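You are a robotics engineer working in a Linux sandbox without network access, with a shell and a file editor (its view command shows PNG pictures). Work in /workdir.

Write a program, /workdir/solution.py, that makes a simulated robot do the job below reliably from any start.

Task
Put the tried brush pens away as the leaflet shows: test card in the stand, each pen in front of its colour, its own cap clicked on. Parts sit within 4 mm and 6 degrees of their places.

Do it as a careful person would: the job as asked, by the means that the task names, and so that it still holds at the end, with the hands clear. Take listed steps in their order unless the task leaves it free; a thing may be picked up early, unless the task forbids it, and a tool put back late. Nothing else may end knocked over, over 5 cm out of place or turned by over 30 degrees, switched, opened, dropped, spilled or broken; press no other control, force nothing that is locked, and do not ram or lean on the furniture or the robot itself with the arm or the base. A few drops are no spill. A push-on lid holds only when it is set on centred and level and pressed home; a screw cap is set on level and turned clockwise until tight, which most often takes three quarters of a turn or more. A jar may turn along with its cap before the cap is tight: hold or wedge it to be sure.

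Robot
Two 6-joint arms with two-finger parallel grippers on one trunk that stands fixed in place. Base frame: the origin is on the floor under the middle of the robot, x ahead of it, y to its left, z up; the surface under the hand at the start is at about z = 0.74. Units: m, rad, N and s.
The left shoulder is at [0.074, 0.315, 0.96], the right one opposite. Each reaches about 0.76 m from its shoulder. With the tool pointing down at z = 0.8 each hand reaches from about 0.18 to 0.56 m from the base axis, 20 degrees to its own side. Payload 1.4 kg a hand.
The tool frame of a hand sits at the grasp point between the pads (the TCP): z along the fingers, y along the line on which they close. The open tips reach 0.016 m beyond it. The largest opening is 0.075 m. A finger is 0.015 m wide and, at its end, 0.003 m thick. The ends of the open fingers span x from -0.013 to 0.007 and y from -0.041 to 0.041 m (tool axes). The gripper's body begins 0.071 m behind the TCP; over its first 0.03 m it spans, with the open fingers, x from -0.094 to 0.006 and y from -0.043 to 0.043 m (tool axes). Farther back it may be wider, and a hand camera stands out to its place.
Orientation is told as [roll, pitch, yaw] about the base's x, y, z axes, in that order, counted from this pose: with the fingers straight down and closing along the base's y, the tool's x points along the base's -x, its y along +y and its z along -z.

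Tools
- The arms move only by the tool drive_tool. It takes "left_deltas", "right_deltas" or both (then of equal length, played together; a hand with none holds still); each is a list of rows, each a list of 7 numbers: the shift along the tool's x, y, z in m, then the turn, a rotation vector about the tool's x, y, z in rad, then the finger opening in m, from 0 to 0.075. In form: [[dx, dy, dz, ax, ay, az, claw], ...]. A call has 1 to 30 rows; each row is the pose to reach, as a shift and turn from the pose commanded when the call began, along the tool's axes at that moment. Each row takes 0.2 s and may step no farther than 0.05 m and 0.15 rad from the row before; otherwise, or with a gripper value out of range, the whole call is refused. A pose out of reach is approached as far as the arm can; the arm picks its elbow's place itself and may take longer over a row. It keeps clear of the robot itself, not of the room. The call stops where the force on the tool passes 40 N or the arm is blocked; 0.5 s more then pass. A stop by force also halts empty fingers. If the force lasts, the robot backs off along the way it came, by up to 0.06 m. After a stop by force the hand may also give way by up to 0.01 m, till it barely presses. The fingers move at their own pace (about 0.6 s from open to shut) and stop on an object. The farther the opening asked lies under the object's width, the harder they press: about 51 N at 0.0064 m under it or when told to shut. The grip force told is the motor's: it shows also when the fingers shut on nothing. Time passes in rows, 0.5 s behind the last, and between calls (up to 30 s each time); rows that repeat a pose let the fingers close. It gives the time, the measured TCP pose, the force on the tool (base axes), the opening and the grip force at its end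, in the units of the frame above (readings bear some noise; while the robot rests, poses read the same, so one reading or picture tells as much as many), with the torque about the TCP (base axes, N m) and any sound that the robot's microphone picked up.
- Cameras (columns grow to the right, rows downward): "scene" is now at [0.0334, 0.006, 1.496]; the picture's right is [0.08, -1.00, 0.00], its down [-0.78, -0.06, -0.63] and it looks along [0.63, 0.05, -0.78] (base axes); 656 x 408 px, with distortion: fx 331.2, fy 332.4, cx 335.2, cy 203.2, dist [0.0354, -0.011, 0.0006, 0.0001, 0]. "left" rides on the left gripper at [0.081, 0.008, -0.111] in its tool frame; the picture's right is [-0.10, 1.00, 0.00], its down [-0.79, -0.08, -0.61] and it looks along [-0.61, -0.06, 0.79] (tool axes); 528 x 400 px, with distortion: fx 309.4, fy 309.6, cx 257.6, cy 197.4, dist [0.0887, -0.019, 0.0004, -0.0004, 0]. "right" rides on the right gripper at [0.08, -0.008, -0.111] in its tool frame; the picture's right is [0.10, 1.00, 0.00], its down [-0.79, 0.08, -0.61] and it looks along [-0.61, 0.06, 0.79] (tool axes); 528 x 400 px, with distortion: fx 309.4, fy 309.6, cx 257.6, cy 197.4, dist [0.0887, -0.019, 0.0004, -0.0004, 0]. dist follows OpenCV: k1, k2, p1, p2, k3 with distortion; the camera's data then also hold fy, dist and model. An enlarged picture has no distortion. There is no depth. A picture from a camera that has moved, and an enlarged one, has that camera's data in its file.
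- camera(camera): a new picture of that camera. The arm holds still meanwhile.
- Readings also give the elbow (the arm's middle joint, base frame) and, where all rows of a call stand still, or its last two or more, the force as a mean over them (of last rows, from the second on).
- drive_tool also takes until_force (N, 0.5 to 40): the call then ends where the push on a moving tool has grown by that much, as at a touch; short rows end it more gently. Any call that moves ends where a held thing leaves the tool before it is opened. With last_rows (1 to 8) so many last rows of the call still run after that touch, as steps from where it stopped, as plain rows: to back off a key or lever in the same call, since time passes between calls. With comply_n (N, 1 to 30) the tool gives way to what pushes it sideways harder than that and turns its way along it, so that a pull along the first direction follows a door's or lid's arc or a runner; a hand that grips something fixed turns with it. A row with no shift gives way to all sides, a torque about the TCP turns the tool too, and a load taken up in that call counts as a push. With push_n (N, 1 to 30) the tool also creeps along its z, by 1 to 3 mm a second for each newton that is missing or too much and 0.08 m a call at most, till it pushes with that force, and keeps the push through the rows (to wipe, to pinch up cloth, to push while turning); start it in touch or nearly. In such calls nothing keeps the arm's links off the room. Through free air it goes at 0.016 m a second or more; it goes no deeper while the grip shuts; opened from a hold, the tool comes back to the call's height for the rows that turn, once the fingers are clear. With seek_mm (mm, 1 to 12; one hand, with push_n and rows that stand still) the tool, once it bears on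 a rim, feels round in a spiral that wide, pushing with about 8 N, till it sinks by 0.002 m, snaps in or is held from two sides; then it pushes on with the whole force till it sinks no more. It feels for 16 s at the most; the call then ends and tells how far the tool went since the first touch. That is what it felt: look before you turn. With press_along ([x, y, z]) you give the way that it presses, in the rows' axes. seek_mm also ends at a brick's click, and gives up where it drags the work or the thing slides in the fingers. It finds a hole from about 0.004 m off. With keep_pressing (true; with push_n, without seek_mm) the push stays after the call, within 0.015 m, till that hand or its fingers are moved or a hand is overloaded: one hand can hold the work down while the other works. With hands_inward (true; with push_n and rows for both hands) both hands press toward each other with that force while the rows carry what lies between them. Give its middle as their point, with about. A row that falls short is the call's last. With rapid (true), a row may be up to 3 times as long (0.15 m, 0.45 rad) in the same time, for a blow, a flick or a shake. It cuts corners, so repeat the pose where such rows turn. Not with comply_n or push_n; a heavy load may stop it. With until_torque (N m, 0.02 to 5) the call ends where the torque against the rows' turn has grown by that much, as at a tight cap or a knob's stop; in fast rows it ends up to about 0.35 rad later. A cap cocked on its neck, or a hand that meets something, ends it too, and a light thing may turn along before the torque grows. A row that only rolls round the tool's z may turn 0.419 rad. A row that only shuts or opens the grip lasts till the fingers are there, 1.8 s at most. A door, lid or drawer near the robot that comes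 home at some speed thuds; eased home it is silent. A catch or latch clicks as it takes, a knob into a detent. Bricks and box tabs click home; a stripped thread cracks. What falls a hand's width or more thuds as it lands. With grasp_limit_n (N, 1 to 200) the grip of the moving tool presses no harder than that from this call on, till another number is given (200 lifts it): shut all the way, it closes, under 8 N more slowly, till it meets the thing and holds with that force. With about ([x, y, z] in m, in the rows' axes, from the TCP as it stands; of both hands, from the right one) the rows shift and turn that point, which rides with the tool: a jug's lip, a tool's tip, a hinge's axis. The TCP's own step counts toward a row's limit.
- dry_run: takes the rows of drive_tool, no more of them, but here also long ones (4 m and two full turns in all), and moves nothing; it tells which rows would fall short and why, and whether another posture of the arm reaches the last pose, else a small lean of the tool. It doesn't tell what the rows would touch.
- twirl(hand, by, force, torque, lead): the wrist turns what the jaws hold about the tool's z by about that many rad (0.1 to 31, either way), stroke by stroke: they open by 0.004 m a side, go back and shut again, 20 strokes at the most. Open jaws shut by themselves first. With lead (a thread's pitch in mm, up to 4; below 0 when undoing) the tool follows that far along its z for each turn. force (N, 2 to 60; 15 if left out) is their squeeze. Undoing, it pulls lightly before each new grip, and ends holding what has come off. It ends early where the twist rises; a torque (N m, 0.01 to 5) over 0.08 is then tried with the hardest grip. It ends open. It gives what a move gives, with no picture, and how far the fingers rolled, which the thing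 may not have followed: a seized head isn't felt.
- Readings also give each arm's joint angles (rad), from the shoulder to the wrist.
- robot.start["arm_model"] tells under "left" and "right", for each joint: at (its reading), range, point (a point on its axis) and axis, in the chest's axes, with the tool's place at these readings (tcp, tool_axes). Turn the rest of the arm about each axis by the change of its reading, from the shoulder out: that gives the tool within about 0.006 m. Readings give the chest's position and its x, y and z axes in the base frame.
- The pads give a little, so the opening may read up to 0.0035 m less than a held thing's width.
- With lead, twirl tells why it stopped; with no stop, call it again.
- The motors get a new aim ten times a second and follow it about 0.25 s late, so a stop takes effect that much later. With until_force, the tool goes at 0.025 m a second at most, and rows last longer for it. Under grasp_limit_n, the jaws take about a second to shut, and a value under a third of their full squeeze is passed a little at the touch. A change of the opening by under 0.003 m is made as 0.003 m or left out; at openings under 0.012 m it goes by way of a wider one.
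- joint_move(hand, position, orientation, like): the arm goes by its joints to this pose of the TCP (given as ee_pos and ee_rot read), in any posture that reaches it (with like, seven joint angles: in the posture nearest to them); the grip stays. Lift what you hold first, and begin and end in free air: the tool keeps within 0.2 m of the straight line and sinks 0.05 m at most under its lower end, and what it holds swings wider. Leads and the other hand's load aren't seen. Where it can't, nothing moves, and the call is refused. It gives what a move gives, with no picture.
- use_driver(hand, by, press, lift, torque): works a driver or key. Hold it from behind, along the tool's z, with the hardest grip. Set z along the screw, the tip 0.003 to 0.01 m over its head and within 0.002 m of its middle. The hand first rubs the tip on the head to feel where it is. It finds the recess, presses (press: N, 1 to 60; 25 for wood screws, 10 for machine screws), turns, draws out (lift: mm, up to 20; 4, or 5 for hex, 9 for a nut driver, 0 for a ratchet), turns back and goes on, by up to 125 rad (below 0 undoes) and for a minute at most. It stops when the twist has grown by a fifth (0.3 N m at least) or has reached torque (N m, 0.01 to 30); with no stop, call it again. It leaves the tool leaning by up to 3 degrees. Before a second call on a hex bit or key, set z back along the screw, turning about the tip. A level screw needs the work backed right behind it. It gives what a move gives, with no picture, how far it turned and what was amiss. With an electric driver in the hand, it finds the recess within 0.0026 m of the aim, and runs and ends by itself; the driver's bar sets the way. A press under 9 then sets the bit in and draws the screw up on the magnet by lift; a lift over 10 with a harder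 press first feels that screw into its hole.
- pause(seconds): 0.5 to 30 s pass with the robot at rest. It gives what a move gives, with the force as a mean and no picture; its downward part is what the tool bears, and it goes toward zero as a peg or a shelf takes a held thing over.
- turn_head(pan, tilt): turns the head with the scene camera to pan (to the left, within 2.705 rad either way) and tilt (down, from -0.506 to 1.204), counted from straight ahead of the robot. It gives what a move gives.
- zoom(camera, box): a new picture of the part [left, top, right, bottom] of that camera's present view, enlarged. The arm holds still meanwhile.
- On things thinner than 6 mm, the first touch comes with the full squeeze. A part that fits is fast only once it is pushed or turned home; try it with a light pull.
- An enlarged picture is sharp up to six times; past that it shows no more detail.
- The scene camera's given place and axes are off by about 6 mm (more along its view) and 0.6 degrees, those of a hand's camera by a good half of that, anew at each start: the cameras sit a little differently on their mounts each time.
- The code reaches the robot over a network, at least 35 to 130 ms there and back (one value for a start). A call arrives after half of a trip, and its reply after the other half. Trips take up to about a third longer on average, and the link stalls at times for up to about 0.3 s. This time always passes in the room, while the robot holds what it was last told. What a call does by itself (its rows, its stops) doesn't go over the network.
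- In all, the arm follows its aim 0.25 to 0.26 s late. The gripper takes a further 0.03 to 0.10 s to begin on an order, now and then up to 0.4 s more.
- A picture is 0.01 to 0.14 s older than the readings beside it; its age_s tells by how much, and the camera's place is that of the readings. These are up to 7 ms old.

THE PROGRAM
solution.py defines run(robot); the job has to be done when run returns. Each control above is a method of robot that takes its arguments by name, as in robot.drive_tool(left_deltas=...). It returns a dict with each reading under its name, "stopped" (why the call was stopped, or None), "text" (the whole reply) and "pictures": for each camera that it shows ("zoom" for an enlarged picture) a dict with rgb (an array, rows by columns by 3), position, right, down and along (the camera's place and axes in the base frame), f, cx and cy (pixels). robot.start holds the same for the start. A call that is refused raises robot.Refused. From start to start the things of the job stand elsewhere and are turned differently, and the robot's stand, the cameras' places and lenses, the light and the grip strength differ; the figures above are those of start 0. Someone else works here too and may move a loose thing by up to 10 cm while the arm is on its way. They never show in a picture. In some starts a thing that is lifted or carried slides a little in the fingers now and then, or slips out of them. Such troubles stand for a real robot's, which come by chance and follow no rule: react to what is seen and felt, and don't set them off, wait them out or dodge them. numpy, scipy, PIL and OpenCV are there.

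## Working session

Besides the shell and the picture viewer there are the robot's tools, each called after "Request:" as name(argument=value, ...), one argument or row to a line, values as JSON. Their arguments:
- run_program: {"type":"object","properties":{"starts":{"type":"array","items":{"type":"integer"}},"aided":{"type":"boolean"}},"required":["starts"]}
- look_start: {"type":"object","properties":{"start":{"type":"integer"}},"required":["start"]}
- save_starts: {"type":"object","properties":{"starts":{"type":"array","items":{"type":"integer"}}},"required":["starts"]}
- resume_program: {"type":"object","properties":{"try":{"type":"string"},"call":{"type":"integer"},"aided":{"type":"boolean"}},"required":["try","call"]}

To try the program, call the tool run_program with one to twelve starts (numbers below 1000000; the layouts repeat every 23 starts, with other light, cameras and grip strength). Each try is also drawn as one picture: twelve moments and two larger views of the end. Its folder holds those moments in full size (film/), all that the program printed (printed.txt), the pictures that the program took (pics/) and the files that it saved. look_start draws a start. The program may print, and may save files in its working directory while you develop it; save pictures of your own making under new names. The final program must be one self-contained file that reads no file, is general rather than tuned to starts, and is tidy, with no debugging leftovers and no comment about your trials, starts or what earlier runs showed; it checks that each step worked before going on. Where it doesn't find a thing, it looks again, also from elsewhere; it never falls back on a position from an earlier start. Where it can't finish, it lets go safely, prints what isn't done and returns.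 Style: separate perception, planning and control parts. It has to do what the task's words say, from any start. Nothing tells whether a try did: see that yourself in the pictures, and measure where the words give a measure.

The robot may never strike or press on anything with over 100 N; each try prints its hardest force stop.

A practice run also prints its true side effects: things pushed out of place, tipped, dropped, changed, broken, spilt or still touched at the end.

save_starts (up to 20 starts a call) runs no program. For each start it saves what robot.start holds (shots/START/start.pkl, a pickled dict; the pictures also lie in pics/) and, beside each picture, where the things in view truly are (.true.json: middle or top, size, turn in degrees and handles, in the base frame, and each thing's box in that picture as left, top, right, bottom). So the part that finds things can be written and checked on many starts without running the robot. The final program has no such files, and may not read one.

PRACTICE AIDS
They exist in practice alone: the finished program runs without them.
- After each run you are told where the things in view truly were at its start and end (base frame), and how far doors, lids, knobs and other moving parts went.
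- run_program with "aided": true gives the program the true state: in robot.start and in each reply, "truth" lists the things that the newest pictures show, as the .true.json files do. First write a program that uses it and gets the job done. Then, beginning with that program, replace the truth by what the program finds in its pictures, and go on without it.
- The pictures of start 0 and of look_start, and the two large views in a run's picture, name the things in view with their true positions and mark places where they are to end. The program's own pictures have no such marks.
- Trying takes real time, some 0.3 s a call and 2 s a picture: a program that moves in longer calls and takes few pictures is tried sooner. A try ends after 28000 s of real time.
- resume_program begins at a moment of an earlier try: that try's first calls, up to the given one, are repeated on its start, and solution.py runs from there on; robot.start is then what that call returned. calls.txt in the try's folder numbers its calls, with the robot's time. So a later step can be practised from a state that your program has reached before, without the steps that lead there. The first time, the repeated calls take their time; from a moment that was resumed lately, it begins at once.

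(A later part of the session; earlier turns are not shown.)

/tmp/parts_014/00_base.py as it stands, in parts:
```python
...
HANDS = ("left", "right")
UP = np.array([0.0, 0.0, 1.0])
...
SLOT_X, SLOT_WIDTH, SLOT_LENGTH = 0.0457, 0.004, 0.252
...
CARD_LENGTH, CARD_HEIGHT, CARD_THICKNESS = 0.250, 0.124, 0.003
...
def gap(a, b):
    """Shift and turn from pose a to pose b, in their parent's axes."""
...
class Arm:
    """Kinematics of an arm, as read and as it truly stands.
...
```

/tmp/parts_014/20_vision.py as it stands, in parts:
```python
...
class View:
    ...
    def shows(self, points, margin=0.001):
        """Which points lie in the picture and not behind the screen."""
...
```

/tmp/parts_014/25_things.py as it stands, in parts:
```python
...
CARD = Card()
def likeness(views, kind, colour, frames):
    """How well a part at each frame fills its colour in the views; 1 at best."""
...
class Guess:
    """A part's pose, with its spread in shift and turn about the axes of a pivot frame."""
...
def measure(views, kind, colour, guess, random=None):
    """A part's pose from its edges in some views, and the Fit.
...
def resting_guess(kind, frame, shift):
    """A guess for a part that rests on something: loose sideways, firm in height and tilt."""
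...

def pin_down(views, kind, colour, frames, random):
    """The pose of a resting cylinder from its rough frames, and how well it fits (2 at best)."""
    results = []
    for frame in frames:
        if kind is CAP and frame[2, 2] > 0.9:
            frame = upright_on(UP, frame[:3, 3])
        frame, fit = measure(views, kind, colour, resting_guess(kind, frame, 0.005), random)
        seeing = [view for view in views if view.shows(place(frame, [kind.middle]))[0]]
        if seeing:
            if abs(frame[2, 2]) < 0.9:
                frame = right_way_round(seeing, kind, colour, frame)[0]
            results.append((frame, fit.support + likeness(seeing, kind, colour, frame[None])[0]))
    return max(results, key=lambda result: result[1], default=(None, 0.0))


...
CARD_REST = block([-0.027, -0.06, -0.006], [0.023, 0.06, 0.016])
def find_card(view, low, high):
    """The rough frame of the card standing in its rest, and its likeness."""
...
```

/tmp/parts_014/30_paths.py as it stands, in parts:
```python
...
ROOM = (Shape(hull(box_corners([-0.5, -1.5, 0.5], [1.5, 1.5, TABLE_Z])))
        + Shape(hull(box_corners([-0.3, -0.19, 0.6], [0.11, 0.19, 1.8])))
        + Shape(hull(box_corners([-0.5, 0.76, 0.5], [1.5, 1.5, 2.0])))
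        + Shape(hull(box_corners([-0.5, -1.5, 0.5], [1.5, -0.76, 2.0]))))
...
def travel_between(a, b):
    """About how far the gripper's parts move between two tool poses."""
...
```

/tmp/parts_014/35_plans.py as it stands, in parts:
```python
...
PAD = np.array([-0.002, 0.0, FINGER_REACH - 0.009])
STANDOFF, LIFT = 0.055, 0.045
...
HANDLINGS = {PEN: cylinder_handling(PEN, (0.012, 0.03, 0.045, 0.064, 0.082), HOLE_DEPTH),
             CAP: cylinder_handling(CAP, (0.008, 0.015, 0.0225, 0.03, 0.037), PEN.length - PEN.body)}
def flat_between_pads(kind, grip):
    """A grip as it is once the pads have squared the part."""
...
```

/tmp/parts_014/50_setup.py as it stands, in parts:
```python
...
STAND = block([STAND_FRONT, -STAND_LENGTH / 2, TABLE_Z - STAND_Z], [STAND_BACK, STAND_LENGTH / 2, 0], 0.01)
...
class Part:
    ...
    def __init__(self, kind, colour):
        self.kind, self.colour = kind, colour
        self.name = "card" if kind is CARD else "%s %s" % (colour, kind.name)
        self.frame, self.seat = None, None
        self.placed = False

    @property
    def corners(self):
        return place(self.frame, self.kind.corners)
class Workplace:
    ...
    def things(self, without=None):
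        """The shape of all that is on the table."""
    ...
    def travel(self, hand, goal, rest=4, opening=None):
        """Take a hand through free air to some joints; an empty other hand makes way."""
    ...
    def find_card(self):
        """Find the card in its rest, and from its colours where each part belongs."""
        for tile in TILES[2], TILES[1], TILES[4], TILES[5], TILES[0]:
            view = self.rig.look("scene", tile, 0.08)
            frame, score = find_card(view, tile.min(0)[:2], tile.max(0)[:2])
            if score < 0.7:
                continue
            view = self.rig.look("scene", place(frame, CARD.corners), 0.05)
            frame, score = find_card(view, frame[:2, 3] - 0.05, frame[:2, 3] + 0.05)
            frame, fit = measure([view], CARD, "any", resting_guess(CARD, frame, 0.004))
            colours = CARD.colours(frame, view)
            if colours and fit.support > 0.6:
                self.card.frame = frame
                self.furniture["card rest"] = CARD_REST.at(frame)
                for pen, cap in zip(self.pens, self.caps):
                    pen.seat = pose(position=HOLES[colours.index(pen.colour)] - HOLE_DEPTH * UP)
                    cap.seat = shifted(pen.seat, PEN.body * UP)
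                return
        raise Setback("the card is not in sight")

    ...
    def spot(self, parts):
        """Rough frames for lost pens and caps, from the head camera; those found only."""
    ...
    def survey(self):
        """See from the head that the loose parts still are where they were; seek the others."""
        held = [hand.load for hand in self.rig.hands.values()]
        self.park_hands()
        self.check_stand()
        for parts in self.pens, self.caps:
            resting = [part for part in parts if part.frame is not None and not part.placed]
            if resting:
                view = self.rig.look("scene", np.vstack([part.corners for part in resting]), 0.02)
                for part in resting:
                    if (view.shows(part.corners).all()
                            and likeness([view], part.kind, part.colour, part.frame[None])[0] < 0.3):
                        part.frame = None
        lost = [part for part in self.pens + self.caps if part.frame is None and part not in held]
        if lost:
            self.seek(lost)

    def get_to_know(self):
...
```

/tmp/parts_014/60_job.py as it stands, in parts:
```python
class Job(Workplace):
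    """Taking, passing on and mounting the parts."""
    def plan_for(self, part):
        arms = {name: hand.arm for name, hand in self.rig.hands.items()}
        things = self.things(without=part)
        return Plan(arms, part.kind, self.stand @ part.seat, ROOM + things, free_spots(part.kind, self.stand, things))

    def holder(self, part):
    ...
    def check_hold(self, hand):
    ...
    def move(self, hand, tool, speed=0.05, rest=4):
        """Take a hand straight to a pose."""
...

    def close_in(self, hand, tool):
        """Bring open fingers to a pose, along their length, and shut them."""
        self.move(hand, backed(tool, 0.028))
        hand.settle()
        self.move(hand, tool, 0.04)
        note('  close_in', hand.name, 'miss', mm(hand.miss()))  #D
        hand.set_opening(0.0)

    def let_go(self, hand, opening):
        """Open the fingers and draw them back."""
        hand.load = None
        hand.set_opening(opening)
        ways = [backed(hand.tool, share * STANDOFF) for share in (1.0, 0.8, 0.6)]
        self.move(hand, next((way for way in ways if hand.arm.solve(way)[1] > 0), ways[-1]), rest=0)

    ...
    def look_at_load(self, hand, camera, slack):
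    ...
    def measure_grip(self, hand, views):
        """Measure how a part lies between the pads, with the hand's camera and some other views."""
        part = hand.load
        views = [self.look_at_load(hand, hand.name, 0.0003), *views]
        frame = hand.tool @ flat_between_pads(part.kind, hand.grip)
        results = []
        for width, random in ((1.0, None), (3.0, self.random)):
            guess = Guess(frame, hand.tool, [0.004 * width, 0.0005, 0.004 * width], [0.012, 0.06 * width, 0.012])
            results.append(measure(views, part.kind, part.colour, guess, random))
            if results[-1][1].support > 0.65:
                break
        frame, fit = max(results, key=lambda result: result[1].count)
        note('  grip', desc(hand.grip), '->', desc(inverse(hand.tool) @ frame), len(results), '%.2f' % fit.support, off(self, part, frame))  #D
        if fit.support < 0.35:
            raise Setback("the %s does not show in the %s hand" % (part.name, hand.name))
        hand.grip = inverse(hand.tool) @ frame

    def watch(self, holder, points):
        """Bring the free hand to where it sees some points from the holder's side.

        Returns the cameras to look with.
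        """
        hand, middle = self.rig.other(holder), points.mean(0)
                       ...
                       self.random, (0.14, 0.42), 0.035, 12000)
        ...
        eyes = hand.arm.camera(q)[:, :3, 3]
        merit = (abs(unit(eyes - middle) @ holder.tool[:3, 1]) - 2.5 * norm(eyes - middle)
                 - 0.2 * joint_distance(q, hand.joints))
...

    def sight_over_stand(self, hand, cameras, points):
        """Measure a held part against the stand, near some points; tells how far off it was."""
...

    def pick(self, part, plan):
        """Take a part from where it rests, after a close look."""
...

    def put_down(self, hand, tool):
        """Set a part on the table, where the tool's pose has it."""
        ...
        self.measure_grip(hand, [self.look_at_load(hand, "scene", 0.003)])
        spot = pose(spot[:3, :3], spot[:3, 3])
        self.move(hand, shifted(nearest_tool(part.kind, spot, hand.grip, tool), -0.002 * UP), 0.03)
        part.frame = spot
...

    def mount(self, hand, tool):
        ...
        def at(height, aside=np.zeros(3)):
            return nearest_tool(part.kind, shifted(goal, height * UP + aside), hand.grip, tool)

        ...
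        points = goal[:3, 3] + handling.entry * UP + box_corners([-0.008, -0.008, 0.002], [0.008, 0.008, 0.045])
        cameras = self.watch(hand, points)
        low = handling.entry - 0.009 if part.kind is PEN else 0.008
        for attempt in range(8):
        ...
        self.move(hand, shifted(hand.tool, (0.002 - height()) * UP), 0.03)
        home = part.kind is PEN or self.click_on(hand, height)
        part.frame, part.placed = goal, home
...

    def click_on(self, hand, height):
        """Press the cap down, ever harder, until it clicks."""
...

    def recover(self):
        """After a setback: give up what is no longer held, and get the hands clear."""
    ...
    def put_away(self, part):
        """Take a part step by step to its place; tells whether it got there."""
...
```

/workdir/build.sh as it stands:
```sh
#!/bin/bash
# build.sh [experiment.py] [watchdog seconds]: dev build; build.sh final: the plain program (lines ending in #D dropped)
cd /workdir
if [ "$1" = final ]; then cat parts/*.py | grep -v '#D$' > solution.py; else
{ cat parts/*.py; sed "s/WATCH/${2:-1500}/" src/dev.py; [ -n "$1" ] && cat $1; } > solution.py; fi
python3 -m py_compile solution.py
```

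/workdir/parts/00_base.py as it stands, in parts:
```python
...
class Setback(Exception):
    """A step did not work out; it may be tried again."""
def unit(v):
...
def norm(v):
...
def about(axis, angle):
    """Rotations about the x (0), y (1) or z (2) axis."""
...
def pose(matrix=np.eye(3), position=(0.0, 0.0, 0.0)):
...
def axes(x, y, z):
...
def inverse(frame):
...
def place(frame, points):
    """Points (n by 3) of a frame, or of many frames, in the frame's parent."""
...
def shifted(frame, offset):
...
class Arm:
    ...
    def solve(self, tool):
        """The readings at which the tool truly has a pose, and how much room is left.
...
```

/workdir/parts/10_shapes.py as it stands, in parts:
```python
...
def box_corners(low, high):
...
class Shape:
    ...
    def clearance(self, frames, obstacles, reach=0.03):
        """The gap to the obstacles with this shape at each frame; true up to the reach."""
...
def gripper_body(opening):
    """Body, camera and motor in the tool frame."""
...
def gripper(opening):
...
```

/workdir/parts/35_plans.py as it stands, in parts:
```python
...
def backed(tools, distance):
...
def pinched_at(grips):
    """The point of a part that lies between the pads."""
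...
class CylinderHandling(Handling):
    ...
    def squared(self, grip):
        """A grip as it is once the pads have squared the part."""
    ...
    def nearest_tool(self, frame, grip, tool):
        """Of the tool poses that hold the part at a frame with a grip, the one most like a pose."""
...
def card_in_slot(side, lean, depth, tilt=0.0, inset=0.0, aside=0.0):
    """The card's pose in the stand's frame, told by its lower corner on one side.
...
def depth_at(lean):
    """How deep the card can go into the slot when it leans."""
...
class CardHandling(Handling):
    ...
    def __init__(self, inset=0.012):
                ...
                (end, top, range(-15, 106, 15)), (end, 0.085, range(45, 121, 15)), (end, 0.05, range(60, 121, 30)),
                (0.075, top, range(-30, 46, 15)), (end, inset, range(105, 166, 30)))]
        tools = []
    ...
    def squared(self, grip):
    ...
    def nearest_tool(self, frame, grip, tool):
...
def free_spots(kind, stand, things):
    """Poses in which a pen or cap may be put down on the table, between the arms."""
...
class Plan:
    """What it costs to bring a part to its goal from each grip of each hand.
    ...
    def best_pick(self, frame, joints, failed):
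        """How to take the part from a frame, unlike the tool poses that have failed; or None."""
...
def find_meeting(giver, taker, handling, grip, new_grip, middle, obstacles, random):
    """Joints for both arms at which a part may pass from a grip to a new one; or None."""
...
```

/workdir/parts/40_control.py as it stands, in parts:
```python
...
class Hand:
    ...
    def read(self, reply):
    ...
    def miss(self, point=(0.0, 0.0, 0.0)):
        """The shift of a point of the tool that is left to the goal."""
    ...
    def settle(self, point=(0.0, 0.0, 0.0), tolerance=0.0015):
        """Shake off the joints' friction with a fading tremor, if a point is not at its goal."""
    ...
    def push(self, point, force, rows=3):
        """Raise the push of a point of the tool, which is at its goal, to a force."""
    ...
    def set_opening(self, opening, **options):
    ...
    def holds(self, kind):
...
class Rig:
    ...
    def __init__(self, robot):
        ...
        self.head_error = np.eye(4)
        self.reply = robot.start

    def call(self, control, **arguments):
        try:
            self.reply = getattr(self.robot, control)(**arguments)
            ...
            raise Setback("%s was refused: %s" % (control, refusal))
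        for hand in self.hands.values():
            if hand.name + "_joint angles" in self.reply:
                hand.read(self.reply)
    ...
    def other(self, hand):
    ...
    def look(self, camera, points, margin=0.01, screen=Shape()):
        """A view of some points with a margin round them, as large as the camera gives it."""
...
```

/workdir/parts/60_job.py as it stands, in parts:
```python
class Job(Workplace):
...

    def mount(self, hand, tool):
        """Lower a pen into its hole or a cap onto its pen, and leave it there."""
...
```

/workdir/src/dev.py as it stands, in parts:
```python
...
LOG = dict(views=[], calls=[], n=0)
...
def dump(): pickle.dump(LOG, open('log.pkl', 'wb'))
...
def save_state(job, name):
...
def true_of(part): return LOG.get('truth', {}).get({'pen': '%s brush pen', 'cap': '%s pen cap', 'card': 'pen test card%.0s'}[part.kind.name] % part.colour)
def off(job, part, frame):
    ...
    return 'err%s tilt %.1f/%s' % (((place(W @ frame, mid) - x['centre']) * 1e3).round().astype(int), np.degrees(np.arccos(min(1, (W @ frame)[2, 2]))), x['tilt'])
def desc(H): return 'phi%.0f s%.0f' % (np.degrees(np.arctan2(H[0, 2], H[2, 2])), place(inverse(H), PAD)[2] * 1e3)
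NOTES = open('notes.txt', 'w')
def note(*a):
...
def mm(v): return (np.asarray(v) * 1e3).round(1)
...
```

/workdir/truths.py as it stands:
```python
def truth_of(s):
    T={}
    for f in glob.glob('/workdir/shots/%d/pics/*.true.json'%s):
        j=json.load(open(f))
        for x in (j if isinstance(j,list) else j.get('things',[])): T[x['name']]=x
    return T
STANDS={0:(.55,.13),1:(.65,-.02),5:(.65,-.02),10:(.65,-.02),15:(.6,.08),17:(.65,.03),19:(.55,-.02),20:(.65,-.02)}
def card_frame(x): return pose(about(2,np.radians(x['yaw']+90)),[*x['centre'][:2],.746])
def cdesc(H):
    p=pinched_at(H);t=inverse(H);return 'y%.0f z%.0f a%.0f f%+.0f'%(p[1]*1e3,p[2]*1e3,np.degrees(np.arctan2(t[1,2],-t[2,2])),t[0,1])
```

```bash
cd /workdir && python3 - <<'E'
s=open('parts/40_control.py').read()
s=s.replace('''        self.reply = robot.start

    def call''','''        self.reply = robot.start
        self.sounds = []

    def call''')
s=s.replace('''        for hand in self.hands.values():
            if hand.name + "_joint angles" in self.reply:''','''        if self.reply.get("heard"):
            self.sounds.append(str(self.reply["heard"]))
        for hand in self.hands.values():
            if hand.name + "_joint angles" in self.reply:''')
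open('parts/40_control.py','w').write(s)

s=open('parts/50_setup.py').read()
s=s.replace('''        self.placed = False

    @property''','''        self.placed = False
        self.failed_picks = []

    @property''')
s=s.replace('''                self.furniture["card rest"] = CARD_REST.at(frame)
''','''                self.card.seat = card_in_slot(1, 0.0, SLOT_DEPTH)
                self.furniture["card rest"] = CARD_REST.at(frame)
''')
s=s.replace('''        lost = [part for part in self.pens + self.caps if part.frame is None and part not in held]
''','''        if self.card.frame is None and self.card not in held:
            self.find_card()
        lost = [part for part in self.pens + self.caps if part.frame is None and part not in held]
''')
open('parts/50_setup.py','w').write(s)

s=open('parts/60_job.py').read()
s=s.replace('''        return Plan(arms, part.kind, self.stand @ part.seat, ROOM + things, free_spots(part.kind, self.stand, things))
''','''        return Plan(arms, part.kind, self.stand @ part.seat, ROOM + things, self.middle,
                    free_spots(part.kind, self.stand, things))

    @property
    def middle(self):
        """Where the hands meet."""
        return np.array([self.stand[0, 3] - 0.18, 0.0, 0.95])
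''')
old=s[s.index("    def close_in("):s.index("    def let_go(")]
s=s.replace(old,'''    def close_in(self, hand, entry, tool):
        """Bring open fingers along their length to an entry pose, on to a pose, and shut them."""
        self.move(hand, backed(entry, 0.028))
        hand.settle()
        self.move(hand, entry, 0.04)
        note('  close_in', hand.name, 'miss', mm(hand.miss()))  #D
        if norm(hand.miss()) > 0.007:
            raise Setback("the %s hand's fingers have met something" % hand.name)
        if travel_between(entry, tool) > 0.002:
            self.move(hand, tool, 0.03)
        hand.set_opening(0.0)

''')
s=s.replace('''        views = [self.look_at_load(hand, hand.name, 0.0003), *views]
        frame = hand.tool @ flat_between_pads(part.kind, hand.grip)
''','''        if part.kind is not CARD:
            views = [self.look_at_load(hand, hand.name, 0.0003), *views]
        frame = hand.tool @ HANDLINGS[part.kind].squared(hand.grip)
''')
s=s.replace('''    def watch(self, holder, points):
        """Bring the free hand to where it sees some points from the holder's side.
''','''    def watch(self, holder, points, directions):
        """Bring the free hand to where it sees some points from about one of some directions.
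''')
s=s.replace('''(abs(unit(eyes - middle) @ holder.tool[:3, 1]) - 2.5''','''((unit(eyes - middle) @ np.transpose(directions)).max(1) - 2.5''')
old=s[s.index("    def pick(self"):s.index("    def put_down(")]
s=s.replace(old,'''    def look_closely(self, part, hand, overview):
        """Measure a resting part anew, from the hand that is about to take it."""
        if part.kind is CARD:
            view = self.rig.look("scene", part.corners, 0.03)
            frame, fit = measure([view], CARD, "any", card_guess(part.frame))
            found = fit.support > 0.5 or not view.shows(place(part.frame, CARD.squares)).sum() > 1
        else:
            view = self.rig.look(hand.name, part.corners, 0.02)
            view.slack, overview.slack = 0.0003, 0.003
            frame, quality = pin_down([view, overview], part.kind, part.colour, [part.frame], self.random)
            found = quality > 1.0 and likeness([view], part.kind, part.colour, frame[None])[0] > 0.4
        note('  seen', found, frame is not None and (mm(frame[:3, 3] - part.frame[:3, 3]), off(self, part, frame)))  #D
        part.frame = frame if found else None
        if not found:
            raise Setback("the %s is not where it was" % part.name)

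    def pick(self, part, plan):
        """Take a part from where it rests, after a close look."""
        hands, seen_by = self.rig.hands, None
        overview = self.rig.look("scene", part.corners, 0.02)
        for _ in range(4):
            way = plan.best_pick(part.frame, {name: hands[name].joints for name in HANDS}, part.failed_picks)
            if way is None:
                raise Setback("no way to take the %s" % part.name)
            hand, standoff = hands[way.hand], backed(way.entry, STANDOFF)
            if seen_by is hand and travel_between(hand.tool, standoff) < 0.035:
                break
            self.travel(hand, hand.arm.solve(standoff)[0], opening=way.opening)
            self.look_closely(part, hand, overview)
            seen_by = hand
        else:
            raise Setback("no steady view of the %s" % part.name)
        note('pick', part.name, hand.name, '%.2f' % way.cost, desc(way.grip, part), '%.3f' % way.opening, 'dip %.0f' % np.degrees(np.arcsin(-way.tool[2, 2])))  #D
        hand.opening = way.opening
        part.failed_picks.append(way.tool)
        frame, part.frame = way.tool @ way.grip if part.kind is CARD else part.frame, None
        self.close_in(hand, way.entry, way.tool)
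        if part.kind is CARD:
            self.furniture["card rest"] = CARD_REST.at(frame)
        hand.load, hand.grip = part, inverse(hand.tool) @ frame
        self.check_hold(hand)
        self.move(hand, shifted(hand.tool, LIFT * UP))
        self.check_hold(hand)
        self.measure_grip(hand, [self.look_at_load(hand, "scene", 0.003)])
        part.failed_picks.clear()

    def hand_over(self, giver, new_grip):
        """Pass a part to the other hand; tells whether the arms can meet for it."""
        part, taker = giver.load, self.rig.other(giver)
        handling = HANDLINGS[part.kind]
        joints = find_meeting(giver.arm, taker.arm, handling, giver.grip, new_grip, self.middle,
                              ROOM + self.things(), self.random)
        if joints is None:
            return False
        self.travel(giver, joints[0])
        self.check_hold(giver)
        tool, planned = taker.arm.tool(joints[1]), giver.grip
        overview = self.look_at_load(giver, "scene", 0.003)
        self.travel(taker, taker.arm.solve(backed(tool, STANDOFF))[0], opening=handling.wide)
        view = self.look_at_load(giver, "scene" if part.kind is CARD else taker.name, 0.002)
        self.measure_grip(giver, [view, overview])
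        if travel_between(giver.tool @ planned @ inverse(new_grip), giver.tool @ giver.grip @ inverse(new_grip)) > 0.02:
            return True
        frame = giver.tool @ giver.grip
        if part.kind is not CARD:
            view.slack = 0.0003
            frame = measure([view], part.kind, part.colour, Guess(frame, tool, 0.0018, 0.006))[0]
        tool = handling.nearest_tool(frame, new_grip, tool)
        self.close_in(taker, tool, tool)
        if not taker.holds(part.kind):
            self.let_go(taker, handling.wide)
            raise Setback("the %s hand missed the %s" % (taker.name, part.name))
        taker.load, taker.grip = part, inverse(taker.tool) @ frame
        self.let_go(giver, handling.wide)
        self.check_hold(taker)
        cameras = ["scene"] if part.kind is CARD else ["scene", giver.name]
        self.measure_grip(taker, [self.look_at_load(taker, camera, 0.003) for camera in cameras])
        return True

''')
s=s.replace("shifted(nearest_tool(part.kind, spot, hand.grip, tool)","shifted(HANDLINGS[part.kind].nearest_tool(spot, hand.grip, tool)").replace("        spot = pose(spot[:3, :3], spot[:3, 3])\n","")
s=s.replace("return nearest_tool(part.kind, shifted(goal","return handling.nearest_tool(shifted(goal")
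s=s.replace("cameras = self.watch(hand, points)","cameras = self.watch(hand, points, [hand.tool[:3, 1], -hand.tool[:3, 1]])")
s=s.replace('''        low = handling.entry - 0.009 if''','''        self.rig.sounds.clear()
        low = handling.entry - 0.009 if''')
s=s.replace("self.click_on(hand, height)","self.click_on(hand)")
old=s[s.index("    def click_on("):s.index("    def recover(")]
s=s.replace(old,'''    def click_on(self, hand):
        """Press the cap down, ever harder, until it clicks; tells whether it did."""
        def clicked():
            return any("snap" in sound or "click" in sound for sound in self.rig.sounds)

        for force in (10, 16, 21, 26, 31):
            if clicked() or hand.push(hand.grip[:3, 3], -force * UP):
                break
            note('  press', force, hand.force, self.rig.sounds, true_of(hand.load) and (true_of(hand.load)['centre'], true_of(hand.load)['tilt']))  #D
        hand.push(hand.grip[:3, 3], 0 * UP)
        return clicked()

''')
open('parts/60_job.py','w').write(s)

s=open('parts/25_things.py').read()
s=s.replace('''def pin_down(''','''def card_guess(frame):
    """A guess for the card as it stands in its rest."""
    return Guess(frame, frame, [0.005, 0.005, 0.0005], [0.003, 0.02, 0.05])


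def pin_down(''')
open('parts/25_things.py','w').write(s)
s=open('parts/50_setup.py').read()
s=s.replace("resting_guess(CARD, frame, 0.004)","card_guess(frame)")
open('parts/50_setup.py','w').write(s)

s=open('src/dev.py').read()
s=s.replace("def desc(H): return 'phi","""def desc(H, part=None):
    p = pinched_at(H); t = inverse(H)
    if abs(H[1, 0]) > 0.97 and (part is None or part.kind is CARD) and LOG.get('card'): return 'y%.0f z%.0f a%.1f f%+.0f' % (p[1] * 1e3, p[2] * 1e3, np.degrees(np.arctan2(t[1, 2], -t[2, 2])), t[0, 1])
    return 'phi""")
open('src/dev.py','w').write(s)
E
cat > e10.py <<'E'
def run(robot):
    job = Job(robot); rig = job.rig; LOG['card'] = 1
    def mount(hand, tool):
        save_state(job, 'held'); card = job.card
        side = np.sign(pinched_at(hand.grip)[1]); H = HANDLINGS[CARD]
        lean = -gap(job.stand, tool @ hand.grip)[4]
        at = lambda *a: job.stand @ card_in_slot(side, lean, *a) @ inverse(hand.grip)
        corner = lambda: place(inverse(job.stand) @ hand.tool @ hand.grip, [0, side * CARD_LENGTH / 2, 0]) - [SLOT_X, side * CARD_LENGTH / 2, 0]
        job.travel(hand, hand.arm.solve(at(-0.012, H.TILT, H.INSET))[0])
        points = place(job.stand, box_corners([0, -0.02 * side, 0], [SLOT_X, 0.125 * side, 0.115]))
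        cameras = job.watch(hand, points, [unit([-0.55, -0.75 * side, 0.35])])[1:]
        note('lean', np.degrees(lean), cameras)
        for aside in (0.003, 0.002, -0.002, -0.003, 0.001, -0.001, 0.0):
            job.sight_over_stand(hand, cameras, points)
            point = place(hand.grip, [0, side * CARD_LENGTH / 2, 0])
            job.move(hand, at(-0.005, H.TILT, H.INSET, aside), 0.03); hand.settle(point, 0.001); c0 = corner()
            job.move(hand, at(0.007, H.TILT, H.INSET, aside), 0.025); c1 = corner(); g = hand.grip
            job.sight_over_stand(hand, cameras, points); c2 = corner(); hand.grip = g
            note('poke', aside, mm(c0), mm(c1), mm(c2), hand.force, true_of(card))
            if aside == 0: break
            job.move(hand, shifted(hand.tool, (0.01 - c1[2]) * UP), 0.04)
        if c2[2] < -0.003:
            job.move(hand, at(0.007, H.TILT, -0.001), 0.02); note('slid', mm(corner()), hand.force)
            job.move(hand, at(0.007, 0, -0.0005), 0.02); note('level', mm(corner()), hand.force)
            job.sight_over_stand(hand, cameras, points); note('seen', mm(gap(job.stand @ card.seat, hand.tool @ hand.grip)))
            job.move(hand, at(0.012), 0.02); note('down', mm(corner()), hand.force)
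            job.let_go(hand, 0.02); rig.look('scene', points, 0.1); rig.look(cameras[-1], points, 0.03); note(true_of(card))
        card.placed = True
        return True
    job.mount = mount
    try:
        job.get_to_know(); LOG['stand'] = job.stand; save_state(job, 'known')
        job.put_away(job.card)
    except Exception: print(traceback.format_exc()[-500:]); note(traceback.format_exc()[-700:])
    finally: dump()
E
./build.sh e10.py 1200; cat > /tmp/d.py <<'E'
exec(open('/workdir/lib.py').read());exec(open('/workdir/truths.py').read())
arms={n:Arm(n) for n in HANDS};T=[]
for y,z in [(y,.114) for y in np.linspace(-.115,.115,11)]+[(s*.115,z) for s in(-1,1) for z in (.09,.06,.03)]:
    for a in np.radians(np.arange(-130,131,5)):
        for f in (-1,1):
            al,cl=np.array([0,math.sin(a),-math.cos(a)]),np.array([f,0,0]);T.append(pose(axes(np.cross(cl,al),cl,al),[0,y,z])@pose(position=-PAD))
G=inverse(np.array(T));G=G[CARD.shape.clearance(G,gripper_body(.03))>.004]
for sx,sy in ((.55,.13),(.55,-.07),(.55,.03),(.6,.13),(.6,.03),(.6,-.07),(.65,-.02),(.65,.03)):
    o=[]
    for mode,vals in (('lean',range(0,41,2)),('yawR',range(0,31,2)),('yawL',range(0,-31,-2)),('pull',range(0,121,5))):
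        for v in vals:
            stand=pose(about(2,-np.radians(v)*mode.startswith('yaw')),[sx-v*1e-3*(mode=='pull'),sy,.78])@pose(position=[-.0178,0,0])
            l=np.radians(v)*(mode=='lean');tools=stand@card_in_slot(1,l,depth_at(l))@inverse(G)
            R=np.array([arms[n].solve(tools)[1] for n in HANDS]);R[:,gripper(.013).clearance(tools,ROOM+STAND.at(stand))<.004]=-1
            if R.max()>.12: h,i=np.unravel_index(R.argmax(),R.shape);o.append('%s %d %s %s'%(mode,v,HANDS[h][0],cdesc(G[i])));break
    print(sx,sy,' | '.join(o),flush=True)
E
OMP_NUM_THREADS=1 timeout 400 python3 /tmp/d.py
```

```text
0.55 0.13 lean 0 r y-115 z114 a65 f-1 | yawR 0 r y-115 z114 a65 f-1 | yawL 0 r y-115 z114 a65 f-1 | pull 0 r y-115 z114 a65 f-1
0.55 -0.07 lean 0 l y115 z60 a-60 f+1 | yawR 0 l y115 z60 a-60 f+1 | yawL 0 l y115 z60 a-60 f+1 | pull 0 l y115 z60 a-60 f+1
0.55 0.03 lean 0 r y-115 z60 a55 f-1 | yawR 0 r y-115 z60 a55 f-1 | yawL 0 r y-115 z60 a55 f-1 | pull 0 r y-115 z60 a55 f-1
0.6 0.13 lean 0 r y-115 z90 a80 f-1 | yawR 0 r y-115 z90 a80 f-1 | yawL 0 r y-115 z90 a80 f-1 | pull 0 r y-115 z90 a80 f-1
0.6 0.03 lean 0 r y-92 z114 a80 f-1 | yawR 0 r y-92 z114 a80 f-1 | yawL 0 r y-92 z114 a80 f-1 | pull 0 r y-92 z114 a80 f-1
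0.6 -0.07 lean 0 l y92 z114 a-80 f+1 | yawR 0 l y92 z114 a-80 f+1 | yawL 0 l y92 z114 a-80 f+1 | pull 0 l y92 z114 a-80 f+1
0.65 -0.02 lean 14 l y92 z114 a-80 f+1 | yawR 6 r y-92 z114 a85 f-1 | yawL -4 l y92 z114 a-90 f+1 | pull 50 l y92 z114 a-80 f+1
0.65 0.03 lean 10 r y-92 z114 a85 f-1 | yawR 4 r y-92 z114 a90 f-1 | yawL -8 l y92 z114 a-85 f+1 | pull 50 r y-92 z114 a80 f-1
```

Request:
run_program(
  starts=[0,14],
  aided=true,
)

```text
start 0: the program ran to its end; ended at 160 s after 64 calls; force stops 0; side effects: none; picture: runs/015_start0/film.png
truly, at the start (base frame, m): pen test card middle [0.577, -0.154, 0.808], turned -85.0 degrees; red brush pen middle [0.553, 0.522, 0.76], turned -92.0 degrees; orange brush pen middle [0.547, 0.363, 0.76], turned -92.0 degrees; yellow brush pen middle [0.55, 0.443, 0.76], turned -92.0 degrees; green brush pen middle [0.554, 0.562, 0.76], turned -92.0 degrees; blue brush pen middle [0.548, 0.403, 0.76], turned -92.0 degrees; purple brush pen middle [0.551, 0.482, 0.76], turned -92.0 degrees; red pen cap middle [0.358, -0.084, 0.77], turned -128.0 degrees; orange pen cap middle [0.424, -0.062, 0.755], turned 123.0 degrees; yellow pen cap middle [0.389, -0.045, 0.77], turned -128.0 degrees; green pen cap middle [0.398, -0.115, 0.77], turned -128.0 degrees; blue pen cap middle [0.42, -0.005, 0.77], turned -128.0 degrees; purple pen cap middle [0.459, -0.036, 0.77], turned -128.0 degrees; notched pen rest middle [0.533, 0.463, 0.749], turned -92.0 degrees; wooden peg board middle [0.409, -0.06, 0.75], turned -128.0 degrees
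truly, at the end (base frame, m): pen test card middle [0.577, -0.154, 0.808], turned -85.0 degrees; red brush pen middle [0.553, 0.522, 0.76], turned -92.0 degrees; orange brush pen middle [0.547, 0.363, 0.76], turned -92.0 degrees; yellow brush pen middle [0.55, 0.443, 0.76], turned -92.0 degrees; green brush pen middle [0.554, 0.562, 0.76], turned -92.0 degrees; blue brush pen middle [0.548, 0.403, 0.76], turned -92.0 degrees; purple brush pen middle [0.551, 0.482, 0.76], turned -92.0 degrees; red pen cap middle [0.358, -0.084, 0.77], turned -128.0 degrees; orange pen cap middle [0.424, -0.062, 0.755], turned 123.0 degrees; yellow pen cap middle [0.389, -0.045, 0.77], turned -128.0 degrees; green pen cap middle [0.398, -0.115, 0.77], turned -128.0 degrees; blue pen cap middle [0.42, -0.005, 0.77], turned -128.0 degrees; purple pen cap middle [0.459, -0.036, 0.77], turned -128.0 degrees; pink pen stand middle [0.55, 0.13, 0.76], turned -90.0 degrees; wooden peg board middle [0.409, -0.06, 0.75], turned -128.0 degrees; wooden card rest middle [0.575, -0.155, 0.751], turned -85.0 degrees
Traceback (most recent call last):
  File "solution.py", line 2462, in run
    job.get_to_know(); LOG['stand'] = job.stand; save_state(job, 'known')
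                                                 ~~~~~~~~~~^^^^^^^^^^^^^^
  File "solution.py", line 2403, in save_state
    with open('state_%s.pkl' % name, 'wb') as f: _P(f).dump((job, LOG['n']))
                                                 ~~~~~~~~~~^^^^^^^^^^^^^^^^^
AttributeError: Can't get local object 'run.<locals>.mount'

start 14: the program ran to its end; ended at 160 s after 64 calls; force stops 0; side effects: none; picture: runs/015_start14/film.png
truly, at the start (base frame, m): pen test card middle [0.596, -0.311, 0.808], turned -97.0 degrees; red brush pen middle [0.483, 0.395, 0.76], turned -88.0 degrees; orange brush pen middle [0.489, 0.235, 0.76], turned -88.0 degrees; yellow brush pen middle [0.486, 0.315, 0.76], turned -88.0 degrees; green brush pen middle [0.481, 0.435, 0.76], turned -88.0 degrees; blue brush pen middle [0.488, 0.275, 0.76], turned -88.0 degrees; purple brush pen middle [0.484, 0.355, 0.76], turned -88.0 degrees; red pen cap middle [0.363, -0.193, 0.77], turned -91.0 degrees; orange pen cap middle [0.414, -0.143, 0.77], turned -91.0 degrees; yellow pen cap middle [0.38, -0.164, 0.756], turned -89.0 degrees; green pen cap middle [0.413, -0.193, 0.77], turned -91.0 degrees; blue pen cap middle [0.364, -0.093, 0.77], turned -91.0 degrees; purple pen cap middle [0.418, -0.08, 0.755], turned 82.0 degrees; wooden peg board middle [0.389, -0.143, 0.75], turned -91.0 degrees; pink pen stand middle [0.55, 0.03, 0.76], turned -90.0 degrees; notched pen rest middle [0.467, 0.335, 0.749], turned -88.0 degrees
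truly, at the end (base frame, m): pen test card middle [0.596, -0.311, 0.808], turned -97.0 degrees; red brush pen middle [0.483, 0.395, 0.76], turned -88.0 degrees; orange brush pen middle [0.489, 0.235, 0.76], turned -88.0 degrees; yellow brush pen middle [0.486, 0.315, 0.76], turned -88.0 degrees; green brush pen middle [0.481, 0.435, 0.76], turned -88.0 degrees; blue brush pen middle [0.488, 0.275, 0.76], turned -88.0 degrees; purple brush pen middle [0.484, 0.355, 0.76], turned -88.0 degrees; red pen cap middle [0.363, -0.193, 0.77], turned -91.0 degrees; orange pen cap middle [0.414, -0.143, 0.77], turned -91.0 degrees; yellow pen cap middle [0.38, -0.164, 0.756], turned -89.0 degrees; green pen cap middle [0.413, -0.193, 0.77], turned -91.0 degrees; blue pen cap middle [0.364, -0.093, 0.77], turned -91.0 degrees; purple pen cap middle [0.418, -0.08, 0.755], turned 82.0 degrees; pink pen stand middle [0.55, 0.03, 0.76], turned -90.0 degrees; wooden peg board middle [0.389, -0.143, 0.75], turned -91.0 degrees; leaflet middle [0.74, 0.068, 0.873], turned -90.0 degrees
Traceback (most recent call last):
  File "solution.py", line 2462, in run
    job.get_to_know(); LOG['stand'] = job.stand; save_state(job, 'known')
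                                                 ~~~~~~~~~~^^^^^^^^^^^^^^
  File "solution.py", line 2403, in save_state
    with open('state_%s.pkl' % name, 'wb') as f: _P(f).dump((job, LOG['n']))
                                                 ~~~~~~~~~~^^^^^^^^^^^^^^^^^
AttributeError: Can't get local object 'run.<locals>.mount'
```

```bash
cd /workdir && python3 - <<'E'
s=open('e10.py').read()
s=s.replace("def mount(hand, tool):","def mount(self, hand, tool):").replace("job.mount = mount","Job.mount = mount")
open('e10.py','w').write(s)
s=open('parts/35_plans.py').read()
s=s.replace("(0.075, top, range(-30, 46, 15)), (end, inset","(0.075, top, range(-30, 46, 15)), (0.092, top + 0.002, range(60, 91, 10)), (end, inset")
open('parts/35_plans.py','w').write(s)
E
./build.sh e10.py 1200
```

```text
(no output)
```

Request:
run_program(
  starts=[0,14],
  aided=true,
)

```text
start 0: the program ran to its end; ended at 267 s after 141 calls; force stops 0; side effects: none; picture: runs/016_start0/film.png
truly, at the start (base frame, m): pen test card middle [0.577, -0.154, 0.808], turned -85.0 degrees; red brush pen middle [0.553, 0.522, 0.76], turned -92.0 degrees; orange brush pen middle [0.547, 0.363, 0.76], turned -92.0 degrees; yellow brush pen middle [0.55, 0.443, 0.76], turned -92.0 degrees; green brush pen middle [0.554, 0.562, 0.76], turned -92.0 degrees; blue brush pen middle [0.548, 0.403, 0.76], turned -92.0 degrees; purple brush pen middle [0.551, 0.482, 0.76], turned -92.0 degrees; red pen cap middle [0.358, -0.084, 0.77], turned -128.0 degrees; orange pen cap middle [0.424, -0.062, 0.755], turned 123.0 degrees; yellow pen cap middle [0.389, -0.045, 0.77], turned -128.0 degrees; green pen cap middle [0.398, -0.115, 0.77], turned -128.0 degrees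; blue pen cap middle [0.42, -0.005, 0.77], turned -128.0 degrees; purple pen cap middle [0.459, -0.036, 0.77], turned -128.0 degrees; notched pen rest middle [0.533, 0.463, 0.749], turned -92.0 degrees; wooden peg board middle [0.409, -0.06, 0.75], turned -128.0 degrees
truly, at the end (base frame, m): pen test card middle [0.577, 0.129, 0.813], turned -90.0 degrees; red brush pen middle [0.553, 0.522, 0.76], turned -92.0 degrees; orange brush pen middle [0.547, 0.363, 0.76], turned -92.0 degrees; yellow brush pen middle [0.55, 0.443, 0.76], turned -92.0 degrees; green brush pen middle [0.554, 0.562, 0.76], turned -92.0 degrees; blue brush pen middle [0.548, 0.403, 0.76], turned -92.0 degrees; purple brush pen middle [0.551, 0.482, 0.76], turned -92.0 degrees; red pen cap middle [0.358, -0.084, 0.77], turned -128.0 degrees; orange pen cap middle [0.424, -0.062, 0.755], turned 123.0 degrees; yellow pen cap middle [0.389, -0.045, 0.77], turned -128.0 degrees; green pen cap middle [0.398, -0.115, 0.77], turned -128.0 degrees; blue pen cap middle [0.42, -0.005, 0.77], turned -128.0 degrees; purple pen cap middle [0.459, -0.036, 0.77], turned -128.0 degrees; wooden card rest middle [0.571, -0.155, 0.751], turned -100.0 degrees; pink pen stand middle [0.55, 0.13, 0.76], turned -90.0 degrees; wooden peg board middle [0.409, -0.06, 0.75], turned -128.0 degrees
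state known at call 60
state held at call 75

start 14: the program ran to its end; ended at 270 s after 136 calls; force stops 0; side effects: brush card is still touched; picture: runs/016_start14/film.png
truly, at the start (base frame, m): pen test card middle [0.596, -0.311, 0.808], turned -97.0 degrees; red brush pen middle [0.483, 0.395, 0.76], turned -88.0 degrees; orange brush pen middle [0.489, 0.235, 0.76], turned -88.0 degrees; yellow brush pen middle [0.486, 0.315, 0.76], turned -88.0 degrees; green brush pen middle [0.481, 0.435, 0.76], turned -88.0 degrees; blue brush pen middle [0.488, 0.275, 0.76], turned -88.0 degrees; purple brush pen middle [0.484, 0.355, 0.76], turned -88.0 degrees; red pen cap middle [0.363, -0.193, 0.77], turned -91.0 degrees; orange pen cap middle [0.414, -0.143, 0.77], turned -91.0 degrees; yellow pen cap middle [0.38, -0.164, 0.756], turned -89.0 degrees; green pen cap middle [0.413, -0.193, 0.77], turned -91.0 degrees; blue pen cap middle [0.364, -0.093, 0.77], turned -91.0 degrees; purple pen cap middle [0.418, -0.08, 0.755], turned 82.0 degrees; wooden peg board middle [0.389, -0.143, 0.75], turned -91.0 degrees; pink pen stand middle [0.55, 0.03, 0.76], turned -90.0 degrees; notched pen rest middle [0.467, 0.335, 0.749], turned -88.0 degrees
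truly, at the end (base frame, m): pen test card middle [0.58, 0.032, 0.852], turned -90.0 degrees; red brush pen middle [0.483, 0.395, 0.76], turned -88.0 degrees; orange brush pen middle [0.489, 0.235, 0.76], turned -88.0 degrees; yellow brush pen middle [0.486, 0.315, 0.76], turned -88.0 degrees; green brush pen middle [0.481, 0.435, 0.76], turned -88.0 degrees; blue brush pen middle [0.488, 0.275, 0.76], turned -88.0 degrees; purple brush pen middle [0.484, 0.355, 0.76], turned -88.0 degrees; red pen cap middle [0.363, -0.193, 0.77], turned -91.0 degrees; orange pen cap middle [0.414, -0.143, 0.77], turned -91.0 degrees; yellow pen cap middle [0.38, -0.164, 0.756], turned -89.0 degrees; green pen cap middle [0.413, -0.193, 0.77], turned -91.0 degrees; blue pen cap middle [0.364, -0.093, 0.77], turned -91.0 degrees; purple pen cap middle [0.418, -0.08, 0.755], turned 82.0 degrees; pink pen stand middle [0.55, 0.03, 0.76], turned -90.0 degrees; leaflet middle [0.74, 0.068, 0.873], turned -90.0 degrees; wooden peg board middle [0.389, -0.143, 0.75], turned -91.0 degrees
state known at call 64
state held at call 79
```

```bash
cd /workdir && for r in runs/016_start0 runs/016_start14; do grep -v seek $r/notes.txt | sed "s/'name': 'pen test card', //; s/'size': [^]]*], //" | cut -c1-210; done
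```

```text
#63 156s stand [-0.  -0.   0.1]
#68 164s   seen True (array([-0.8, -0.2, -0. ]), 'err[2 0 0] tilt 2.6/2')
#68 164s pick card right 1.18 y-113 z85 a60.0 f-1 0.075 dip 31
#71 172s   close_in right miss [-1.4 -0.3 -0.7]
#75 179s   grip y-111 z85 a60.7 f-1 -> y-111 z87 a59.4 f-1 1 1.00 err[2 0 1] tilt 2.4/2
#75 179s mount right 0.00 y-111 z87 a59.4 f-1
#77 190s lean 3.7638212771277033e-17 ['scene', 'left']
#79 190s   sight s0.3:82/82 l0.3:90/90 1 [-2.6  0.6 -0.4  1.3  2.4 -0.3] err[1 0 1] tilt 3.4/3
#84 197s   sight s0.3:82/82 l0.3:83/83 1 [-0.1  0.8  0.8 -0.5 -0.3 -1.6] err[1 0 1] tilt 3.8/4
#84 197s poke 0.003 [2.1 6.5 2.1] [  0.2   6.6 -10.8] [ -0.5   7.4 -11.1] [1.6 0.1 1.2] {'centre': [0.577, 0.133, 0.838], 'yaw': -90.0, 'tilt': 4, 'foot_top_z': [0.768, 0.908]}
#87 200s   sight s0.3:84/84 l0.3:90/90 1 [ 1.2  0.9  1.4 -1.3  1.4  1.1] err[ 0 -1  1] tilt 3.3/3
#92 207s   sight s0.3:82/82 l0.3:82/82 1 [-0.9 -0.1  0.  -0.8 -0.7 -2.8] err[ 0 -1  1] tilt 3.5/3
#92 207s poke 0.002 [2.2 7.1 3.8] [ -0.8   5.9 -12.7] [ -0.6   6.4 -11.9] [2.8 0.3 0.2] {'centre': [0.578, 0.133, 0.837], 'yaw': -90.0, 'tilt': 3, 'foot_top_z': [0.767, 0.906]}
#95 210s   sight s0.3:84/84 l0.3:91/91 1 [ 0.  -0.   0.1 -1.  -0.7 -0.2] err[1 0 1] tilt 3.1/3
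#100 216s   sight s0.3:81/81 l0.3:90/90 1 [-1.8 -1.5 -3.1  3.3 -0.6  1.2] err[0 0 1] tilt 5.0/5
#100 216s poke -0.002 [-4.8  5.4  0.1] [-3.5  8.4 -2.7] [-1.9  6.5  0.3] [ 2.  -2.9  8.6] {'centre': [0.577, 0.131, 0.852], 'yaw': -90.0, 'tilt': 5, 'foot_top_z': [0.779, 0.924]}
#103 219s   sight s0.3:84/84 l0.3:94/94 1 [ 0.  -0.3 -0.1  0.5  3.1 -0.7] err[0 0 1] tilt 4.9/5
#108 226s   sight s0.3:81/81 l0.3:89/89 1 [-1.9 -1.2 -3.   3.2  4.   1.9] err[0 0 1] tilt 4.6/5
#108 226s poke -0.003 [-4.8  6.3  1.5] [-5.6  7.5 -2.7] [-4.5  5.3  0.3] [ 0.2 -3.4  7.6] {'centre': [0.575, 0.13, 0.851], 'yaw': -90.0, 'tilt': 5, 'foot_top_z': [0.779, 0.923]}
#111 228s   sight s0.3:84/84 l0.3:92/92 1 [-0.1  0.3  0.6 -0.6  7.1 -0.4] err[0 0 0] tilt 4.4/4
#116 235s   sight s0.3:82/82 l0.3:84/84 1 [-1.3 -0.5 -1.4  1.9 -0.9 -0.1] err[1 0 1] tilt 3.6/3
#116 235s poke 0.001 [-1.   6.2  1.1] [-1.   6.3 -8.8] [-0.4  5.6 -7.1] [0.4 0.1 0.1] {'centre': [0.578, 0.132, 0.842], 'yaw': -90.0, 'tilt': 3, 'foot_top_z': [0.772, 0.911]}
#119 238s   sight s0.3:84/84 l0.3:92/92 1 [-0.  -0.2 -0.9  1.9  0.3  0. ] err[1 0 1] tilt 3.3/3
#124 245s   sight s0.3:81/81 l0.3:89/89 1 [-2.  -1.4 -2.8  3.3 -0.6  1.8] err[0 0 1] tilt 4.7/5
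#124 245s poke -0.001 [-0.   6.4  4.9] [-3.3  7.7 -2.8] [-1.9  6.1  0.3] [ 0.7 -3.1  7.8] {'centre': [0.577, 0.131, 0.851], 'yaw': -90.0, 'tilt': 5, 'foot_top_z': [0.779, 0.923]}
#127 248s   sight s0.3:85/85 l0.3:94/94 1 [ 0.1 -0.3 -0.2 -0.   1.9  0.6] err[0 0 1] tilt 4.7/5
#132 254s   sight s0.3:82/82 l0.3:83/83 1 [-1.3 -0.2 -0.5  0.1 -0.3 -2.5] err[0 0 1] tilt 3.5/4
#132 254s poke 0.0 [0.5 5.7 3.8] [ -1.    5.1 -10.7] [-0.5  5.2 -9.4] [-1.4 -0.5 -0.1] {'centre': [0.578, 0.131, 0.839], 'yaw': -90.0, 'tilt': 4, 'foot_top_z': [0.77, 0.909]}
#133 257s slid [  0.7  -2.4 -10.7] [ 5.2  2.7 -1.2]
#134 260s level [-0.  -0.7 -6.9] [-5.2 -1.4  0.4]
#136 260s   sight s0.3:81/81 l0.3:81/81 1 [-1.  -0.5 -1.2  0.  -0.3 -0.4] err[0 0 1] tilt 0.2/1
#136 260s seen [ 0.4 -1.2 14.9  2.4  1.4  0.6]
#137 263s down [ -0.7  -1.1 -15.5] [1.9 0.2 0.4]
#141 267s {'centre': [0.577, 0.129, 0.813], 'yaw': -90.0, 'tilt': 1, 'foot_top_z': [0.751, 0.876]}
#67 168s stand [ 0.  -0.1 -0. ]
#72 175s   seen True (array([-0.8,  0. , -0. ]), 'err[2 0 0] tilt 2.7/2')
#72 175s pick card right 1.93 y-113 z50 a60.0 f-1 0.075 dip 31
#75 184s   close_in right miss [-1.1  1.2 -1.5]
#79 191s   grip y-112 z46 a60.2 f-1 -> y-113 z49 a59.6 f-1 1 1.00 err[-4  2 -1] tilt 3.6/3
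#79 191s mount right 0.00 y-113 z49 a59.6 f-1
#81 202s lean -2.3341695886838087e-17 ['scene', 'left']
#83 202s   sight s0.3:75/75 l0.3:82/82 1 [ 1.3 -6.2 -4.5 -3.4 -1.3  1.5] err[ 0 -1  1] tilt 3.6/4
#88 210s   sight s0.3:75/75 l0.3:82/82 1 [-2.   0.3 -1.9  2.   0.9 -0.5] err[ 0 -1  1] tilt 4.7/5
#88 210s poke 0.003 [3.5 7.5 3.4] [ 3.3  8.5 -2.3] [3.  7.5 0.4] [-3.4 -2.5  4.5] {'centre': [0.58, 0.033, 0.851], 'yaw': -90.0, 'tilt': 5, 'foot_top_z': [0.779, 0.924]}
#91 213s   sight s0.3:75/75 l0.3:84/84 1 [-0.9  1.9  1.1 -1.7  2.4 -0.5] err[ 1 -1  1] tilt 4.5/5
#96 220s   sight s0.3:75/75 l0.3:84/84 1 [-1.1 -1.9 -3.   3.8 -0.4  0.9] err[0 0 1] tilt 4.9/5
#96 220s poke 0.002 [1.4 7.4 4.8] [ 3.   9.8 -1.8] [4.9 7.6 0.5] [-5.3 -2.4  5.9] {'centre': [0.583, 0.032, 0.852], 'yaw': -90.0, 'tilt': 5, 'foot_top_z': [0.779, 0.924]}
#99 222s   sight s0.3:76/76 l0.3:82/82 1 [ 0.5 -1.9 -1.6  2.1  0.9  1.1] err[ 1 -1  1] tilt 5.0/5
#104 230s   sight s0.3:73/73 l0.3:82/82 1 [-2.   1.2 -1.1  2.4  1.6 -2. ] err[ 0 -1  1] tilt 4.4/5
#104 230s poke -0.002 [-3.9  5.5  0.9] [-1.1  7.3 -2. ] [-2.3  7.1  0.4] [-0.3 -2.8  5.5] {'centre': [0.575, 0.033, 0.851], 'yaw': -90.0, 'tilt': 5, 'foot_top_z': [0.779, 0.922]}
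#107 233s   sight s0.3:75/75 l0.3:84/84 1 [-0.5  2.2  1.1 -0.7  2.3 -0.6] err[ 0 -1  1] tilt 4.1/4
#112 239s   sight s0.3:72/72 l0.3:80/80 1 [-1.2 -0.7 -1.3  1.8 -0.2 -2.3] err[ 0 -1  1] tilt 3.8/4
#112 239s poke -0.003 [-2.7  6.5  3.6] [-1.6  6.9 -7.7] [-0.8  6.3 -6. ] [-2.3  0.6 -0.2] {'centre': [0.576, 0.033, 0.843], 'yaw': -90.0, 'tilt': 4, 'foot_top_z': [0.773, 0.913]}
#115 242s   sight s0.3:75/75 l0.3:84/84 1 [-0.3  0.2 -0.3  0.2  0.1 -0.1] err[0 0 1] tilt 3.2/3
#120 249s   sight s0.3:73/73 l0.3:78/78 1 [-0.5 -1.6 -0.4 -2.2  0.2 -0.8] err[0 0 1] tilt 3.7/4
#120 249s poke 0.001 [-1.6  5.8  0.3] [-1.5  7.  -8. ] [ 0.1  6.9 -7.3] [-1.   0.4  0.1] {'centre': [0.579, 0.033, 0.841], 'yaw': -90.0, 'tilt': 4, 'foot_top_z': [0.772, 0.911]}
#123 252s   sight s0.3:75/75 l0.3:82/82 1 [-0.2 -1.7  0.2 -1.6 -0.7 -0.2] err[ 0 -1  1] tilt 3.5/3
#128 259s   sight s0.3:75/75 l0.3:84/84 1 [-0.9  0.5 -2.6  5.   0.   0.3] err[0 0 1] tilt 5.1/5
#128 259s poke -0.001 [-2.6  5.8  1.6] [-2.4  8.6 -1.5] [-2.9  6.6  0.4] [ 1.6 -3.7  6.7] {'centre': [0.576, 0.031, 0.852], 'yaw': -90.0, 'tilt': 5, 'foot_top_z': [0.779, 0.925]}
#131 262s   sight s0.3:75/75 l0.3:84/84 1 [-0.3  2.1  1.1 -0.8  2.6 -1. ] err[ 1 -1  1] tilt 4.7/5
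#136 269s   sight s0.3:75/75 l0.3:83/83 1 [-1.1 -2.  -3.2  3.6 -1.7  1.4] err[ 0 -1  1] tilt 4.8/5
#136 269s poke 0.0 [-2.3  7.1  3. ] [ 0.1  9.1 -1.9] [2.1 6.8 0.5] [-4.6 -1.7  6.5] {'centre': [0.58, 0.032, 0.852], 'yaw': -90.0, 'tilt': 5, 'foot_top_z': [0.779, 0.924]}
```

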